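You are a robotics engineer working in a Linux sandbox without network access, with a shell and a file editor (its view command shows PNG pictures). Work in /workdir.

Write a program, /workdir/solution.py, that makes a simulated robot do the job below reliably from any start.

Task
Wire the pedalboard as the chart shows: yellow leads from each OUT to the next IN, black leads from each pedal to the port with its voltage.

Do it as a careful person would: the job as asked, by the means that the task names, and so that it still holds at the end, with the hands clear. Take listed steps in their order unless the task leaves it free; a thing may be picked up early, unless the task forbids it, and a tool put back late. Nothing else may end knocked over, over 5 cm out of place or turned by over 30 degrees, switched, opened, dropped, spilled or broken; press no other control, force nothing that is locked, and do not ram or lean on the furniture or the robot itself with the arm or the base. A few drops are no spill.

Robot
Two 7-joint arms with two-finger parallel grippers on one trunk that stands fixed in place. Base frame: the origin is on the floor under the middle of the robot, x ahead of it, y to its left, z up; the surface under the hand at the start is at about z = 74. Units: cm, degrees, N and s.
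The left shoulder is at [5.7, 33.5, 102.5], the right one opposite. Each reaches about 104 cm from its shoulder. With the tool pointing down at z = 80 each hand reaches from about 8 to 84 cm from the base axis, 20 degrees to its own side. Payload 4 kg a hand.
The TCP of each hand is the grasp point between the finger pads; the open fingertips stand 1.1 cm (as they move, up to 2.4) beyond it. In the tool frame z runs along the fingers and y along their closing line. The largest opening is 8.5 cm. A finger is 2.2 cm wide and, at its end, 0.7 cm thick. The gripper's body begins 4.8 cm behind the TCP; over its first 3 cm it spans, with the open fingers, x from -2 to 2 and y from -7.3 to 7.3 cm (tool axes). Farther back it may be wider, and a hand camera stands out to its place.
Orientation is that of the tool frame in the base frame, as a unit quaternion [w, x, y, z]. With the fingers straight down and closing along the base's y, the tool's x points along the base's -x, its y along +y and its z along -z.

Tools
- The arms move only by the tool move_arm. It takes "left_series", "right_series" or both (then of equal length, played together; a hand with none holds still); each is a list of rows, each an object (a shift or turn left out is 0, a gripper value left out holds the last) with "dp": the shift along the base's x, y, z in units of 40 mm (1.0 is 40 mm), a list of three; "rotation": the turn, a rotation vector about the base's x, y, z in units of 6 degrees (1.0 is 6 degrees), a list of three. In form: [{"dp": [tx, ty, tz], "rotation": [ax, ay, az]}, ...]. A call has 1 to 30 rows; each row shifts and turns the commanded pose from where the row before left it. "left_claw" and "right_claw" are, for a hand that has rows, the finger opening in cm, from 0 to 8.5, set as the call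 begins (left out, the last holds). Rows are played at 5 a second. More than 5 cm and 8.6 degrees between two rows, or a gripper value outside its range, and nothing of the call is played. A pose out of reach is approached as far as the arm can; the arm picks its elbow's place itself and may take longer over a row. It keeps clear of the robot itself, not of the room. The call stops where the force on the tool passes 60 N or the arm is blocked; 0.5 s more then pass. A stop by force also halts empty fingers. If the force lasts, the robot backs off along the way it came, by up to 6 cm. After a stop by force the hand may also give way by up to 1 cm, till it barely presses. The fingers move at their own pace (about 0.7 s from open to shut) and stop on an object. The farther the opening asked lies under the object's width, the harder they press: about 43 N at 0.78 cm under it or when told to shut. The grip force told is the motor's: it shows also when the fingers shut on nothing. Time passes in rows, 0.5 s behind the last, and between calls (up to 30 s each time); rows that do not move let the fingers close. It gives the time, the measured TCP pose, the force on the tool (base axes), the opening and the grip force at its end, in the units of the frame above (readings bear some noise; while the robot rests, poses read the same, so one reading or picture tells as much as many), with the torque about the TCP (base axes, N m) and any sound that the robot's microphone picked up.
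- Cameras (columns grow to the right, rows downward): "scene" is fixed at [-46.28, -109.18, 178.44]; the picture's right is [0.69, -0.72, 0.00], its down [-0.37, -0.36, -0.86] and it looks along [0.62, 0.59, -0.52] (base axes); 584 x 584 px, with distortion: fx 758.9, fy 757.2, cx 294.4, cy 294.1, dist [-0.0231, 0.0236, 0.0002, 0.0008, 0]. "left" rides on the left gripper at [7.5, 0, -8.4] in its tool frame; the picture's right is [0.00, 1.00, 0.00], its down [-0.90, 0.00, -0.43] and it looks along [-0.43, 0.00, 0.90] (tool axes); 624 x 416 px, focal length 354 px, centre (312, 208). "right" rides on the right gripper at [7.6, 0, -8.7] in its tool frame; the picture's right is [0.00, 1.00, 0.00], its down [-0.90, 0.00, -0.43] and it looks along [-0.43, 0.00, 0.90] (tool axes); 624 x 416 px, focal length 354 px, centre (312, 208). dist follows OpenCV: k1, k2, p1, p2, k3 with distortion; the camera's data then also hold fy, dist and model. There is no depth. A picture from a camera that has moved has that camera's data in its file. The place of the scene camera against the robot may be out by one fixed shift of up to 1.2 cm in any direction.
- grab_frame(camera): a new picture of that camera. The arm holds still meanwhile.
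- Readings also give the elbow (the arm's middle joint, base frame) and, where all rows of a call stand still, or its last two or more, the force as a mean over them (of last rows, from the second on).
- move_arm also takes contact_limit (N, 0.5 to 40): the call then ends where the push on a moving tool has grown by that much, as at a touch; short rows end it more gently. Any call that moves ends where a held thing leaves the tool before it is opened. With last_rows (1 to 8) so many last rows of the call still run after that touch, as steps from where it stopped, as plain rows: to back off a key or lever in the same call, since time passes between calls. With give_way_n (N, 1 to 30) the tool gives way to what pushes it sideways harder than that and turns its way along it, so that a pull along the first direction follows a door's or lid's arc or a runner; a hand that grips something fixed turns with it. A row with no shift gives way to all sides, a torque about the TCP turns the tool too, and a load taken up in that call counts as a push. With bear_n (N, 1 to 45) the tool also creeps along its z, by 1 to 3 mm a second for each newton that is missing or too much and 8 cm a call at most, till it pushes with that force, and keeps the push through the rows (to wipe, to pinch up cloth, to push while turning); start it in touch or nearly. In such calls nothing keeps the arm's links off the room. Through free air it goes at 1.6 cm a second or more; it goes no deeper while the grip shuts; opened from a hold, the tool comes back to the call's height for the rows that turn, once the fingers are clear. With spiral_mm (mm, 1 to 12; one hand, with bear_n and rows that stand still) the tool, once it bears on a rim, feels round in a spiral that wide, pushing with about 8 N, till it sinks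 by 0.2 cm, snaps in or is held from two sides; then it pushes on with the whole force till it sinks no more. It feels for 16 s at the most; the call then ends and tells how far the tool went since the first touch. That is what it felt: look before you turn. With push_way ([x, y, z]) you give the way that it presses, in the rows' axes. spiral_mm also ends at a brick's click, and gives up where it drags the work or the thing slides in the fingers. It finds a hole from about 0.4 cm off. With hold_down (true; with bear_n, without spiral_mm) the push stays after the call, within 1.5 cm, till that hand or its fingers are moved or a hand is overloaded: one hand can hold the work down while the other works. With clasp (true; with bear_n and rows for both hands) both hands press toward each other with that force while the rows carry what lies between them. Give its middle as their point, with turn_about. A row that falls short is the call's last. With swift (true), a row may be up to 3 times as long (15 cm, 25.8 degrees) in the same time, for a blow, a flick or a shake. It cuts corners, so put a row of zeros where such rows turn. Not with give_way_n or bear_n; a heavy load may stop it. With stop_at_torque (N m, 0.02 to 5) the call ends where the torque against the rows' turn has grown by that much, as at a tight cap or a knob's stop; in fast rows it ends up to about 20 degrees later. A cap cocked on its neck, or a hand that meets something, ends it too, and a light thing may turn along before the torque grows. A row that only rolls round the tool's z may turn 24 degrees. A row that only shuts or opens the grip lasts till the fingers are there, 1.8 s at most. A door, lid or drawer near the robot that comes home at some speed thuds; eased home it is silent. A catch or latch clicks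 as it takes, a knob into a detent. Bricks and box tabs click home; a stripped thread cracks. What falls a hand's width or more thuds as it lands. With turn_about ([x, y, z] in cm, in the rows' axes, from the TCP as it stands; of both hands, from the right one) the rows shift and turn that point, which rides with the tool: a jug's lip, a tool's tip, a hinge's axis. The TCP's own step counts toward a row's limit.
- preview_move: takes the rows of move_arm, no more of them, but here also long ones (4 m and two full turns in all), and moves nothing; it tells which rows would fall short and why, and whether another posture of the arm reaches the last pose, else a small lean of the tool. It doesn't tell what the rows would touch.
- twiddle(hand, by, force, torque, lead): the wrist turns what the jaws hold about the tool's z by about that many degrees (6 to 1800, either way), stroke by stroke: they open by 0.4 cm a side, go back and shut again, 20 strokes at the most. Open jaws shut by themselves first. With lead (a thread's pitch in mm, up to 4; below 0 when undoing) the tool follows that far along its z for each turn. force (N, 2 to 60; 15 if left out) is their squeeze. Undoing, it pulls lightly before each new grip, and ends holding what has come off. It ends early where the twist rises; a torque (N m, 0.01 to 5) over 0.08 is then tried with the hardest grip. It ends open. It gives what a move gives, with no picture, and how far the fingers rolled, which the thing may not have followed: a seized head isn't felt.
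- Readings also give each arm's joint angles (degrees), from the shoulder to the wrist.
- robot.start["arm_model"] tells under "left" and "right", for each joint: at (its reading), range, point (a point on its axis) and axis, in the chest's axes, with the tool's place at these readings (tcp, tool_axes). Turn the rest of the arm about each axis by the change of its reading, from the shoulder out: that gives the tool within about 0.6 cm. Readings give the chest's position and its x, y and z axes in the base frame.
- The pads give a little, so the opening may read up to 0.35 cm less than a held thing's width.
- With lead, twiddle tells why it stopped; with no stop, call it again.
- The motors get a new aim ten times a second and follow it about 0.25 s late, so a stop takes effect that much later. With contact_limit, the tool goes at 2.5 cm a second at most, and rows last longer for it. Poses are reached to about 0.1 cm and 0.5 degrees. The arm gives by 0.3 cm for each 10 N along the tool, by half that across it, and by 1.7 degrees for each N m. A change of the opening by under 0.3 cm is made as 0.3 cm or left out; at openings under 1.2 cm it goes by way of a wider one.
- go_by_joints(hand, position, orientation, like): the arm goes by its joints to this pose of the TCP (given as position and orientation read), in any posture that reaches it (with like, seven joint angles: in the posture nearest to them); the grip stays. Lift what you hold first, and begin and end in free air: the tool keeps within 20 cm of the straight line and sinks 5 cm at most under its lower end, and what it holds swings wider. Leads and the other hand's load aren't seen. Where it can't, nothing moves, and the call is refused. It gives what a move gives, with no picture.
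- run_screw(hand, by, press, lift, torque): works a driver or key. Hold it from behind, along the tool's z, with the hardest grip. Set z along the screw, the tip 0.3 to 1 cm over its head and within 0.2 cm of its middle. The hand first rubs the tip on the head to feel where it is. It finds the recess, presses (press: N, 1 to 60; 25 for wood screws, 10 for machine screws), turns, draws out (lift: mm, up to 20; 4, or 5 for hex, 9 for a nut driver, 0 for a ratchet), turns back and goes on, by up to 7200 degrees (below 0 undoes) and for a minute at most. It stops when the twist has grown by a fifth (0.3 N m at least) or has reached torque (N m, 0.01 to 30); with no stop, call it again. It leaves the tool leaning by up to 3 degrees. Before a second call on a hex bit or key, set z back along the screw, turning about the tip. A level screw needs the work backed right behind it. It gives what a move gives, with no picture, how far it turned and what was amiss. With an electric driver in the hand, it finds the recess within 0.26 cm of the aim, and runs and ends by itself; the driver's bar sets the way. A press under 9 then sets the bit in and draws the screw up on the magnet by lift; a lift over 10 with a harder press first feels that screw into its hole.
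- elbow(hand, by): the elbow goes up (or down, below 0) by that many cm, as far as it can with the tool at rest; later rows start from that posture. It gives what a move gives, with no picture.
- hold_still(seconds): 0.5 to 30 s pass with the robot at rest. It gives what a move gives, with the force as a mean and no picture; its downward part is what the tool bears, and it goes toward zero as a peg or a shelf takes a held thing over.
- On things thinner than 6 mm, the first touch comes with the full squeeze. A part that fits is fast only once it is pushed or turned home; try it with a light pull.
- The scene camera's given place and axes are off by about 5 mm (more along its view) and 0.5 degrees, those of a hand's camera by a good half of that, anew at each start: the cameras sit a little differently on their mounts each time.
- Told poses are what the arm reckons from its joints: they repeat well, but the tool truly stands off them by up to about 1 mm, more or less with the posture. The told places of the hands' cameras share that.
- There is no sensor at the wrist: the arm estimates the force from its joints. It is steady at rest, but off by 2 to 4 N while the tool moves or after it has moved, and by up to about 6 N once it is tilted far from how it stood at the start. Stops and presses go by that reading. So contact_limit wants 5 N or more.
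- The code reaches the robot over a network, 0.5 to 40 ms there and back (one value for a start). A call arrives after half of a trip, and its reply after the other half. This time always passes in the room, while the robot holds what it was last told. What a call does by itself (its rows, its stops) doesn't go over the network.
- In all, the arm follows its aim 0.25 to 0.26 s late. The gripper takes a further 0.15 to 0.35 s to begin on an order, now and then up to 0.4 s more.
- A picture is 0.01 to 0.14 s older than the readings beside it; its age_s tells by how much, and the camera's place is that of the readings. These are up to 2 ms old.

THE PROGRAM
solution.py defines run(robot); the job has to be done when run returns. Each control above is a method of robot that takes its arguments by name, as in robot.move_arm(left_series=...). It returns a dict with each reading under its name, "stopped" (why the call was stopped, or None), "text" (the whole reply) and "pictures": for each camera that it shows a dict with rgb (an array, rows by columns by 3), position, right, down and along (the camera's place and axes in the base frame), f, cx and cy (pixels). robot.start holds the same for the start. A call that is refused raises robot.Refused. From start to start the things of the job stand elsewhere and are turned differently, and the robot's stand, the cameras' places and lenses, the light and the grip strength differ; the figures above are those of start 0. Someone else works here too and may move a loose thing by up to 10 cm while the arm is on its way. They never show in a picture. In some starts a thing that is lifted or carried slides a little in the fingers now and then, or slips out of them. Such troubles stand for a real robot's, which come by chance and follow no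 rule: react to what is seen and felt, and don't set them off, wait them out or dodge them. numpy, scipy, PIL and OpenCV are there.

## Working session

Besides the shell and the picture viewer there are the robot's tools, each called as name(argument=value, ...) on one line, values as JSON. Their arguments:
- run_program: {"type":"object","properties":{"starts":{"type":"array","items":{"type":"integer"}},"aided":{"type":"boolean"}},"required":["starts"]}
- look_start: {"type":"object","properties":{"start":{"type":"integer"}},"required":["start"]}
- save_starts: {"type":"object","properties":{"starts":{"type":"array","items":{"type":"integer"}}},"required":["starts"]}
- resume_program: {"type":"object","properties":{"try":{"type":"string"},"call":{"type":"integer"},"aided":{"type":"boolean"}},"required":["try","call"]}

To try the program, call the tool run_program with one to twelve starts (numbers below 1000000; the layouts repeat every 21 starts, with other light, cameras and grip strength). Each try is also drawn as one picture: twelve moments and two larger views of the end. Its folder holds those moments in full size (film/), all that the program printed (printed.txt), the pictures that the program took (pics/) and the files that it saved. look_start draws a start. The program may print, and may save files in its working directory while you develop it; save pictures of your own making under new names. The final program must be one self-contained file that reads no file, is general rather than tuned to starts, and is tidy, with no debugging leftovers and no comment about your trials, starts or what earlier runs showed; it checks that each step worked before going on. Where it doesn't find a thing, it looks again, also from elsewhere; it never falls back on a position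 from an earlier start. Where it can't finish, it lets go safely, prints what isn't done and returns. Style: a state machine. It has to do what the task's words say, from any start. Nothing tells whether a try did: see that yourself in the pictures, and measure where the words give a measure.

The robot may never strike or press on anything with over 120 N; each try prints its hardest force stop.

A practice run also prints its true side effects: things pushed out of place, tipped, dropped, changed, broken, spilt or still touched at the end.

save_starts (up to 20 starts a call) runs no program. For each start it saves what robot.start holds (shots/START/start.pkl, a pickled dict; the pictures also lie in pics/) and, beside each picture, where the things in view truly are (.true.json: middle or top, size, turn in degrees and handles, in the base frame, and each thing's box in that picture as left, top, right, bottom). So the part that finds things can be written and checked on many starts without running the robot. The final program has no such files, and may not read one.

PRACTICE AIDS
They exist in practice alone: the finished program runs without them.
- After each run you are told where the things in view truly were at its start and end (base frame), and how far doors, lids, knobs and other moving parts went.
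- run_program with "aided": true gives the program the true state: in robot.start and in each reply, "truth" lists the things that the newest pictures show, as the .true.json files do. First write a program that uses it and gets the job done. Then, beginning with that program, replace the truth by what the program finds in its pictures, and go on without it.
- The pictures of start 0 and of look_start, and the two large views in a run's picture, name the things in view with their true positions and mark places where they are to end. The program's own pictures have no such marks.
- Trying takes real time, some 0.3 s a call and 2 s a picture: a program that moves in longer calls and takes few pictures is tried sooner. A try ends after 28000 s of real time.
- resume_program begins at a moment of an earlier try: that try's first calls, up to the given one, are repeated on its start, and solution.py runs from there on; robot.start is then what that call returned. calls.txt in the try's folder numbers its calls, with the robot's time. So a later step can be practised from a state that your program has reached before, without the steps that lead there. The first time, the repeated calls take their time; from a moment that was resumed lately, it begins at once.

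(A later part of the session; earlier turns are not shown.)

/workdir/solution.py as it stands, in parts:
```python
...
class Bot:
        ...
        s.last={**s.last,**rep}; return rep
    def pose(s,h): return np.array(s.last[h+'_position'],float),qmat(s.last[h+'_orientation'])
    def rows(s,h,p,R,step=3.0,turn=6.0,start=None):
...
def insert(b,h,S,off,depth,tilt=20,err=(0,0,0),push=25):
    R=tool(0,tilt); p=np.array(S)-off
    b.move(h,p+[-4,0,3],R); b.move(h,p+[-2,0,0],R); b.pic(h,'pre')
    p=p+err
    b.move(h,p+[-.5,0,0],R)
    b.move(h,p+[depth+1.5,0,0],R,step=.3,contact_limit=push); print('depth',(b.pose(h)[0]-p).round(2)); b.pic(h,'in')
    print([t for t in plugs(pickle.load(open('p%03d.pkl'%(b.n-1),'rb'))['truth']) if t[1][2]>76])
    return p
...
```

```bash
cd /workdir && cat > src/a_head.py <<'E'
"""Wire a pedalboard: patch leads along the chart's signal chain, power leads to the matching ports.

The program is a state machine (see Job). It finds the board, calibrates the hand cameras on its
sockets and reads their labels and the chart. Then it surveys the leads and moves one plug at a time,
checking each step, until every link is made. Lengths are in cm, angles in degrees, forces in N.
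Places are given in the board's frame: u into the sockets, v to the left along them, h over the table.
"""
import itertools
import math
from dataclasses import dataclass, field, replace

import cv2
import numpy as np
from scipy.optimize import least_squares
from scipy.spatial.transform import Rotation

HANDS = ("left", "right")
SIDE = {"left": 1.0, "right": -1.0}
INWARD, LEFTWARD, UP = np.eye(3)
ROUGH_TABLE_Z = 74.0

E
cat > src/b_geom.py <<'E'

# ---------------------------------------------------------------- geometry

def heading(yaw, pitch=0.0):
    """Unit vector(s) that point along yaw and rise by pitch."""
    yaw, pitch = np.broadcast_arrays(np.radians(yaw), np.radians(pitch))
    return np.stack([np.cos(yaw) * np.cos(pitch), np.sin(yaw) * np.cos(pitch), np.sin(pitch)], -1)


def bearing(vector):
    return math.degrees(math.atan2(vector[1], vector[0]))


def wrap(angle):
    return (angle + 180.0) % 360.0 - 180.0


def unit(vector):
    return vector / np.maximum(np.linalg.norm(vector, axis=-1, keepdims=True), 1e-9)


def gap(a, b):
    """Level distance between points."""
    return np.linalg.norm((np.asarray(a) - np.asarray(b))[..., :2], axis=-1)


def grid(corner, down, across, rows, columns):
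    """Points in rows and columns on a plane."""
    return corner + np.arange(rows)[:, None, None] * down + np.arange(columns)[None, :, None] * across


def peak_offset(before, peak, after):
    """Where a parabola through three samples peaks, from the middle one."""
    return 0.5 * (before - after) / min(before - 2 * peak + after, -1e-9)


FINGERS_DOWN = np.diag([-1.0, 1.0, -1.0])


@dataclass(frozen=True)
class Pose:
    """A TCP pose: fingers down and leaning toward yaw by tilt, camera behind; roll leans the wrist right."""
    place: np.ndarray
    yaw: float = 0.0
    tilt: float = 0.0
    roll: float = 0.0

    @classmethod
    def of(cls, place, axes):
        yaw, roll, pitch = Rotation.from_matrix(axes @ FINGERS_DOWN).as_euler("ZXY", degrees=True)
        return cls(np.array(place, float), yaw, -pitch, roll)

    @property
    def axes(self):
        return Rotation.from_euler("ZXY", [self.yaw, self.roll, -self.tilt], degrees=True).as_matrix() @ FINGERS_DOWN

    @property
    def angles(self):
        return np.array([self.yaw, self.tilt, self.roll])

    def shifted(self, by):
        return replace(self, place=self.place + by)

    def at_height(self, height):
        return self.shifted((height - self.place[2]) * UP)

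    def toward(self, other, share):
        return Pose(self.place + share * (other.place - self.place),
                    *(self.angles + share * (other.angles - self.angles)))


@dataclass
class Frame:
    """Where the board's frame stands in the base frame, as one arm reckons it."""
    origin: np.ndarray
    yaw: float

    @property
    def axes(self):
        return np.array([heading(self.yaw), heading(self.yaw + 90.0), UP])

    def base(self, points):
        return self.origin + np.asarray(points, float) @ self.axes

    def local(self, points):
        return (np.asarray(points, float) - self.origin) @ self.axes.T


# ---------------------------------------------------------------- pictures

class Picture:
    """A picture of a hand camera, with the camera's place in the board's frame."""

    def __init__(self, hand, data, opening, frame, mount):
        self.hand, self.opening = hand, opening
        self.rgb = np.asarray(data["rgb"], np.float32)
        self.told_eye = np.array(data["position"], float)
        self.told_axes = np.array([data["right"], data["down"], data["along"]], float)
        self.focal = float(data["f"])
        self.centre = np.array([data["cx"], data["cy"]]) - 0.5
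        self.locate(frame, mount)

    def locate(self, frame, mount):
        """Place the camera; mount is its correction (shift, turn) in its own axes."""
        self.eye = frame.local(self.told_eye + mount[:3] @ self.told_axes)
        self.axes = Rotation.from_rotvec(mount[3:], degrees=True).as_matrix() @ self.told_axes @ frame.axes.T

    def project(self, points):
        seen = (points - self.eye) @ self.axes.T
        return seen[..., :2] / np.maximum(seen[..., 2:], 1e-3) * self.focal + self.centre

    def ground(self, pixels, height):
        """Where the rays of pixels reach a height."""
        rays = (pixels - self.centre) / self.focal @ self.axes[:2] + self.axes[2]
        return self.eye + rays * (height - self.eye[2]) / np.minimum(rays[..., 2:], -1e-3)

    def sample(self, image, points):
        """The image's values at a grid (rows by columns) of points."""
        pixels = np.clip(self.project(points), -9, 9999).astype(np.float32)
        return cv2.remap(image, pixels, None, cv2.INTER_LINEAR, borderMode=cv2.BORDER_REPLICATE)

    def shows(self, points):
        """Whether points lie inside the picture and clear of the hand's own fingers."""
        pixels = self.project(points)
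        column, row = pixels[..., 0], pixels[..., 1]
        inside = (column > 2) & (row > 2) & (column < self.rgb.shape[1] - 3) & (row < self.rgb.shape[0] - 3)
        aside = np.abs(column - self.centre[0])
        fingertip = 14.5 * self.opening
        return inside & ((row < 238 + 0.35 * np.maximum(aside - fingertip - 60, 0)) | (aside < 0.8 * fingertip - 8))


def colour_masks(rgb):
    """Where a picture has the colour of each box on the board."""
    total = rgb.sum(-1) + 1.0
    red, green, blue = np.moveaxis(rgb, -1, 0) / total
    lit = total > 90
    return {"red": lit & (red > 0.57) & (green < 0.25),
            "blue": lit & (blue > 0.42) & (red < 0.23),
            "green": lit & (green > 0.44) & (red < 0.33),
            "brown": lit & (red > 0.46) & (green > 0.25) & (green < 0.34) & (total < 380)}

E
cat > src/c_arms.py <<'E'

# ---------------------------------------------------------------- the arms

FAST, TURN_PACE = 4.5, 7.5          # cm and degrees for one row
WIDE_OPEN = 8.5
WRIST_BACK = 30.95                  # from the TCP to the wrist's centre
WRIST_REACH = (27.0, 71.5)          # from the shoulder
CAMERA_PLACE, CAMERA_PITCH = np.array([7.5, 0.0, -8.4]), 25.5
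WORK_POSTURE = [-41, 35, -76, 98, -140, -68, -44]       # elbow out, wrist free to turn both ways


def other(hand):
    return HANDS[hand == "left"]


class Arms:
    """The robot's controls, in the board's frame."""

    def __init__(self, robot):
        self.robot = robot
        self.reading = dict(robot.start)
        self.frames = {hand: Frame(ROUGH_TABLE_Z * UP, 0.0) for hand in HANDS}
        self.mounts = {hand: np.zeros(6) for hand in HANDS}
        chest = np.array(robot.start["chest position"])
        self.shoulders = {hand: chest + robot.start["arm_model"][hand]["point"][1] for hand in HANDS}
        self.sounds = []

    def take(self, reply):
        self.reading.update(reply)
        self.sounds += [line for line in reply["text"].splitlines() if line.startswith("heard")]
        return not reply["stopped"]

    def heard(self, sound):
        """Whether that sound came since it was last asked for."""
        before = len(self.sounds)
        self.sounds = [line for line in self.sounds if sound not in line]
        return len(self.sounds) < before

    def pose(self, hand):
        w, x, y, z = self.reading[hand + "_orientation"]
        frame = self.frames[hand]
        return Pose.of(frame.local(self.reading[hand + "_position"]),
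                       frame.axes @ Rotation.from_quat([x, y, z, w]).as_matrix())

    def opening(self, hand):
        return self.reading[hand + "_opening"]

    def picture(self, hand):
        data = self.robot.grab_frame(camera=hand)["pictures"][hand]
        return Picture(hand, data, self.opening(hand), self.frames[hand], self.mounts[hand])

    def slack(self, hand, pose):
        """How far the wrist stays inside its reach at that pose; below 0 is out of reach."""
        wrist = self.frames[hand].base(pose.place - WRIST_BACK * pose.axes[:, 2])
        distance = np.linalg.norm(wrist - self.shoulders[hand])
        return min(distance - WRIST_REACH[0], WRIST_REACH[1] - distance)

    def rows(self, hand, path, pace, turn_pace=TURN_PACE):
        """Rows that take the hand from where it is through the poses of a path."""
        axes, now, rows = self.frames[hand].axes, self.pose(hand), []
        for goal in path:
            steps = math.ceil(max(np.linalg.norm(goal.place - now.place) / pace,
                                  np.linalg.norm(goal.angles - now.angles) / turn_pace, 1e-3))
            poses = [now.toward(goal, step / steps) for step in range(steps + 1)]
            for a, b in zip(poses, poses[1:]):
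                turn = Rotation.from_matrix(b.axes @ a.axes.T).as_rotvec(degrees=True)
                rows.append({"dp": ((b.place - a.place) @ axes / 4).tolist(), "rotation": (turn @ axes / 6).tolist()})
            now = goal
        return rows

    def play(self, rows, openings, **options):
        """Play each hand's rows together; False if a call was stopped."""
        count = max(map(len, rows.values()))
        claws = {hand + "_claw": float(opening) for hand, opening in openings.items()}
        for first in range(0, count, 30):
            series = {hand + "_series": (own + [{}] * count)[first:min(first + 30, count)] for hand, own in rows.items()}
            if not self.take(self.robot.move_arm(**series, **claws, **options)):
                return False
        return True

    def move(self, paths, pace=FAST, openings=None, **options):
        """Move the hands along their paths; True if each got to its end."""
        rows = {hand: self.rows(hand, path, pace) for hand, path in paths.items()}
        return (self.play(rows, openings or {}, **options)
                and all(np.linalg.norm(self.pose(hand).place - path[-1].place) < 1.0 for hand, path in paths.items()))

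    def nudge(self, hand, shift, steps=1, **options):
        """Shift the hand's aim, whatever holds the hand off it."""
        row = {"dp": (shift @ self.frames[hand].axes / 4 / steps).tolist()}
        return self.play({hand: [row] * steps}, {}, **options)

    def grip(self, hand, opening):
        self.play({hand: [{}]}, {hand: opening})

    def reaches(self, hand, path):
        """Whether the arm can follow a path from its present posture."""
        rows = self.rows(hand, path, pace=40.0, turn_pace=45.0)[:30]
        return "fall short" not in self.robot.preview_move(**{hand + "_series": rows})["text"]

    def take_work_posture(self, hand):
        """Go by the joints to a high pose from which the wrist can turn both ways."""
        for place in ([44.0, 36.0, 106.0], [42.0, 30.0, 110.0], [38.0, 42.0, 112.0]):
            try:
                return self.take(self.robot.go_by_joints(
                    hand=hand, position=[place[0], SIDE[hand] * place[1], place[2]], orientation=[0, 0, 1, 0],
                    like=WORK_POSTURE))
            except self.robot.Refused:
                continue
        return False


def viewpoint(target, yaw, tilt, distance, below=0.0):
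    """The pose that has a target at a distance from the camera, so many degrees nearer than the picture's middle."""
    pose = Pose(np.zeros(3), yaw, tilt)
    ray = heading(yaw, tilt + CAMERA_PITCH - below - 90.0)
    return pose.shifted(target - distance * ray - pose.axes @ CAMERA_PLACE)

E
rm src/c_board.py; cat > src/d_board.py <<'E'

# ---------------------------------------------------------------- the board and the chart

SUPPLY, AMP = "grey", "brown"
BOARD_H, SOCKET_H = 2.2, 4.1


def box_feet(picture):
    """Points where a coloured box stands on the black board."""
    value = picture.rgb.max(-1)
    coloured = np.any(list(colour_masks(picture.rgb).values()), axis=0)
    solid = cv2.erode(coloured.astype(np.uint8), np.ones((2, 5), np.uint8)) > 0
    feet = solid[7:] & coloured[5:-2] & ~coloured[4:-3] & (value[1:-6] < 0.5 * value[7:])
    rows, columns = np.nonzero(feet)
    points = picture.ground(np.stack([columns, rows + 4.5], -1), BOARD_H)
    return points[picture.shows(points) & (gap(points, picture.eye) < 90)]


def rough_board(pictures):
    """The board's frame (in the pictures' frame) from the line of the boxes' fronts, or None."""
    points = np.vstack([box_feet(picture) for picture in pictures])
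    if len(points) < 60:
        return None
    lines = []
    for yaw in np.arange(-85.0, 85.0):
        counts, edges = np.histogram(points @ heading(yaw), np.arange(-50.0, 200.0, 0.5))
        counts = np.convolve(counts, [1, 2, 2, 2, 1], "same")
        lines.append((counts.max(), yaw, edges[counts.argmax()] + 0.25))
    _, yaw, distance = max(lines)
    points = points[np.abs(points @ heading(yaw) - distance) < 1.5]
    along = points @ heading(yaw + 90.0)
    first, last = np.percentile(along, [2, 98])
    if len(points) < 60 or last - first < 35:
        return None
    slope, distance = np.polyfit(along, points @ heading(yaw), 1)
    middle = (first + last) / 2
    return Frame((distance + slope * middle) * heading(yaw) + middle * heading(yaw + 90.0),
                 yaw - math.degrees(math.atan(slope)))
E
cat > dev/build.py <<'E'
import glob,sys
def core(): return ''.join(open(f).read() for f in sorted(glob.glob('/workdir/src/*.py')))
def load():
    import types; m=types.ModuleType('sol'); sys.modules['sol']=m; exec(compile(core(),'sol','exec'),m.__dict__); return m
if __name__=='__main__':
    open('/workdir/solution.py','w').write(core()+''.join('\n'+open(f).read() for f in sys.argv[1:]))
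E
cat > tmp/t_rough.py <<'E'
import sys; sys.path.insert(0,'dev'); import build; S=build.load()
import pickle,numpy as np
for s in range(21):
    d=pickle.load(open(f'shots/{s}/start.pkl','rb')); F=S.Frame(74*S.UP,0)
    P=[S.Picture(h,d['pictures'][h],8.5,F,np.zeros(6)) for h in S.HANDS]
    f=S.rough_board(P); print(s,[len(S.box_feet(p)) for p in P],f and (f.origin.round(1),round(f.yaw,1)))
E
python3 tmp/t_rough.py
```

```text
0 [97, 112] (array([70.8,  0.9,  0. ]), np.float64(1.3))
1 [95, 118] (array([70.7, -6.6,  0. ]), np.float64(0.8))
2 [74, 79] (array([70.4,  1.4,  0. ]), np.float64(-0.2))
3 [135, 87] (array([70.8, -5.1,  0. ]), np.float64(-0.7))
4 [88, 75] (array([70.6, -3.5,  0. ]), np.float64(0.3))
5 [50, 163] (array([ 70.9, -12.4,   0. ]), np.float64(-0.9))
6 [98, 0] None
7 [94, 90] (array([71.1, -5.3,  0. ]), np.float64(1.0))
8 [67, 119] (array([ 71. , -10.9,   0. ]), np.float64(0.7))
9 [118, 127] (array([70.7,  3.6,  0. ]), np.float64(-0.2))
10 [112, 145] (array([70.9, -2.1,  0. ]), np.float64(0.1))
11 [69, 138] (array([70.9,  3.3,  0. ]), np.float64(0.0))
12 [141, 80] (array([70.4, -1.1,  0. ]), np.float64(-0.4))
13 [137, 97] (array([70.7, -4.4,  0. ]), np.float64(0.1))
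14 [118, 150] (array([71.2, -1.9,  0. ]), np.float64(-0.6))
15 [82, 143] (array([ 71. , -16.8,   0. ]), np.float64(1.1))
16 [68, 146] (array([71.1, -5.6,  0. ]), np.float64(0.4))
17 [108, 130] (array([70.8, -6.1,  0. ]), np.float64(1.2))
18 [105, 104] (array([70.7, -4.5,  0. ]), np.float64(-0.0))
19 [111, 167] (array([ 71. , -17.1,   0. ]), np.float64(0.8))
20 [149, 89] (array([71.5, -5.9,  0. ]), np.float64(-1.3))
```

```bash
cd /workdir && cat > dev/spy.py <<'E'

class Spy:
    """Development wrapper: logs calls and saves pictures."""
    def __init__(s, robot):
        import pickle
        s.r = robot; s.start = robot.start; s.Refused = robot.Refused; s.n = 0; s.c = 0; s.last = dict(robot.start); s.pickle = pickle; s.arms = None; s.tag = ''
    def __getattr__(s, name):
        def call(**kw):
            rep = getattr(s.r, name)(**kw); s.c += 1
            if name == 'preview_move':
                if 'fall short' in rep['text']: print('   #%d preview:' % s.c, rep['text'][:260].replace('\n', ' '))
                return rep
            s.last.update(rep)
            if name == 'grab_frame':
                cam = kw['camera']; d = dict(rep['pictures'][cam]); d.update(cam=cam, tag=s.tag, truth=rep.get('truth'), reading={k: v for k, v in s.last.items() if k.startswith(('left_', 'right_'))})
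                if s.arms and cam != 'scene':
                    f = s.arms.frames[cam]; d.update(frame=(f.origin.copy(), f.yaw), mount=s.arms.mounts[cam].copy())
                s.pickle.dump(d, open('p%03d.pkl' % s.n, 'wb')); print('   #%d pic %d %s %s' % (s.c, s.n, cam, s.tag)); s.n += 1
                return rep
            out = '   #%d t=%.1f %s' % (s.c, rep['time'], name[:4])
            for h in HANDS:
                if h + '_series' in kw or kw.get('hand') == h:
                    p = s.arms.pose(h) if False else None
                    w, x, y, z = rep[h + '_orientation']; f = s.arms.frames[h]
                    p = Pose.of(f.local(rep[h + '_position']), f.axes @ Rotation.from_quat([x, y, z, w]).as_matrix())
                    out += ' %s%s %s op%.2f F%s q%s' % (h[0], p.place.round(2), p.angles.round(1), rep[h + '_opening'], np.round(np.array(rep[h + '_force']) @ f.axes.T).astype(int), np.round(rep[h + '_joint angles']).astype(int))
            extra = [l for l in rep['text'].split('\n') if not l.startswith(('left_', 'right_', 'chest', 'time', 'stopped', 'stops so far'))]
            print(' '.join(out.split()).join(['   ', '']), {k: v for k, v in kw.items() if k in ('contact_limit', 'bear_n')} or '', (rep['stopped'] or '')[:150], extra or '')
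            return rep
        return call
E
cat > dev/g1.py <<'E'
def run(robot):
    robot = Spy(robot); arms = Arms(robot); robot.arms = arms
    for h in HANDS: arms.take_work_posture(h)
    pictures = []
    for yaw in (0, 35, -30):
        arms.move({h: [Pose(np.array([42.0, SIDE[h] * 24, 38]), SIDE[h] * yaw, 22)] for h in HANDS})
        robot.tag = 'overview'; pictures += [arms.picture(h) for h in HANDS]
        frame = rough_board(pictures); print(frame)
        if frame: break
    arms.frames = {h: Frame(frame.origin + ROUGH_TABLE_Z * UP, frame.yaw) for h in HANDS}
    def look(poses, tag):
        poses = {h: p for h, p in poses.items() if arms.slack(h, p) > 0}
        if not poses: return
        print(arms.move({h: [p] for h, p in poses.items()})); robot.tag = tag
        for h in poses: arms.picture(h)
    look({h: viewpoint(np.array([22.0, 3 + SIDE[h] * 8, 20]), -SIDE[h] * 12, 48, 55, 6) for h in HANDS}, 'chart')
    for yaw, tilt, dist in ((0, 25, 32), (-35, 25, 25), (0, 35, 24), (35, 25, 25), (0, 0, 28)):
        look({h: viewpoint(np.array([0, SIDE[h] * 18 + 2, SOCKET_H]), yaw, tilt, dist) for h in HANDS}, 'cal')
    look({'left': Pose(np.array([-25.0, 16, 41]), 0, 8), 'right': Pose(np.array([-25.0, -30, 41]), 0, 8)}, 'post')
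    robot.grab_frame(camera='scene')
E
python3 dev/build.py dev/spy.py dev/g1.py
```

```text
(no output)
```

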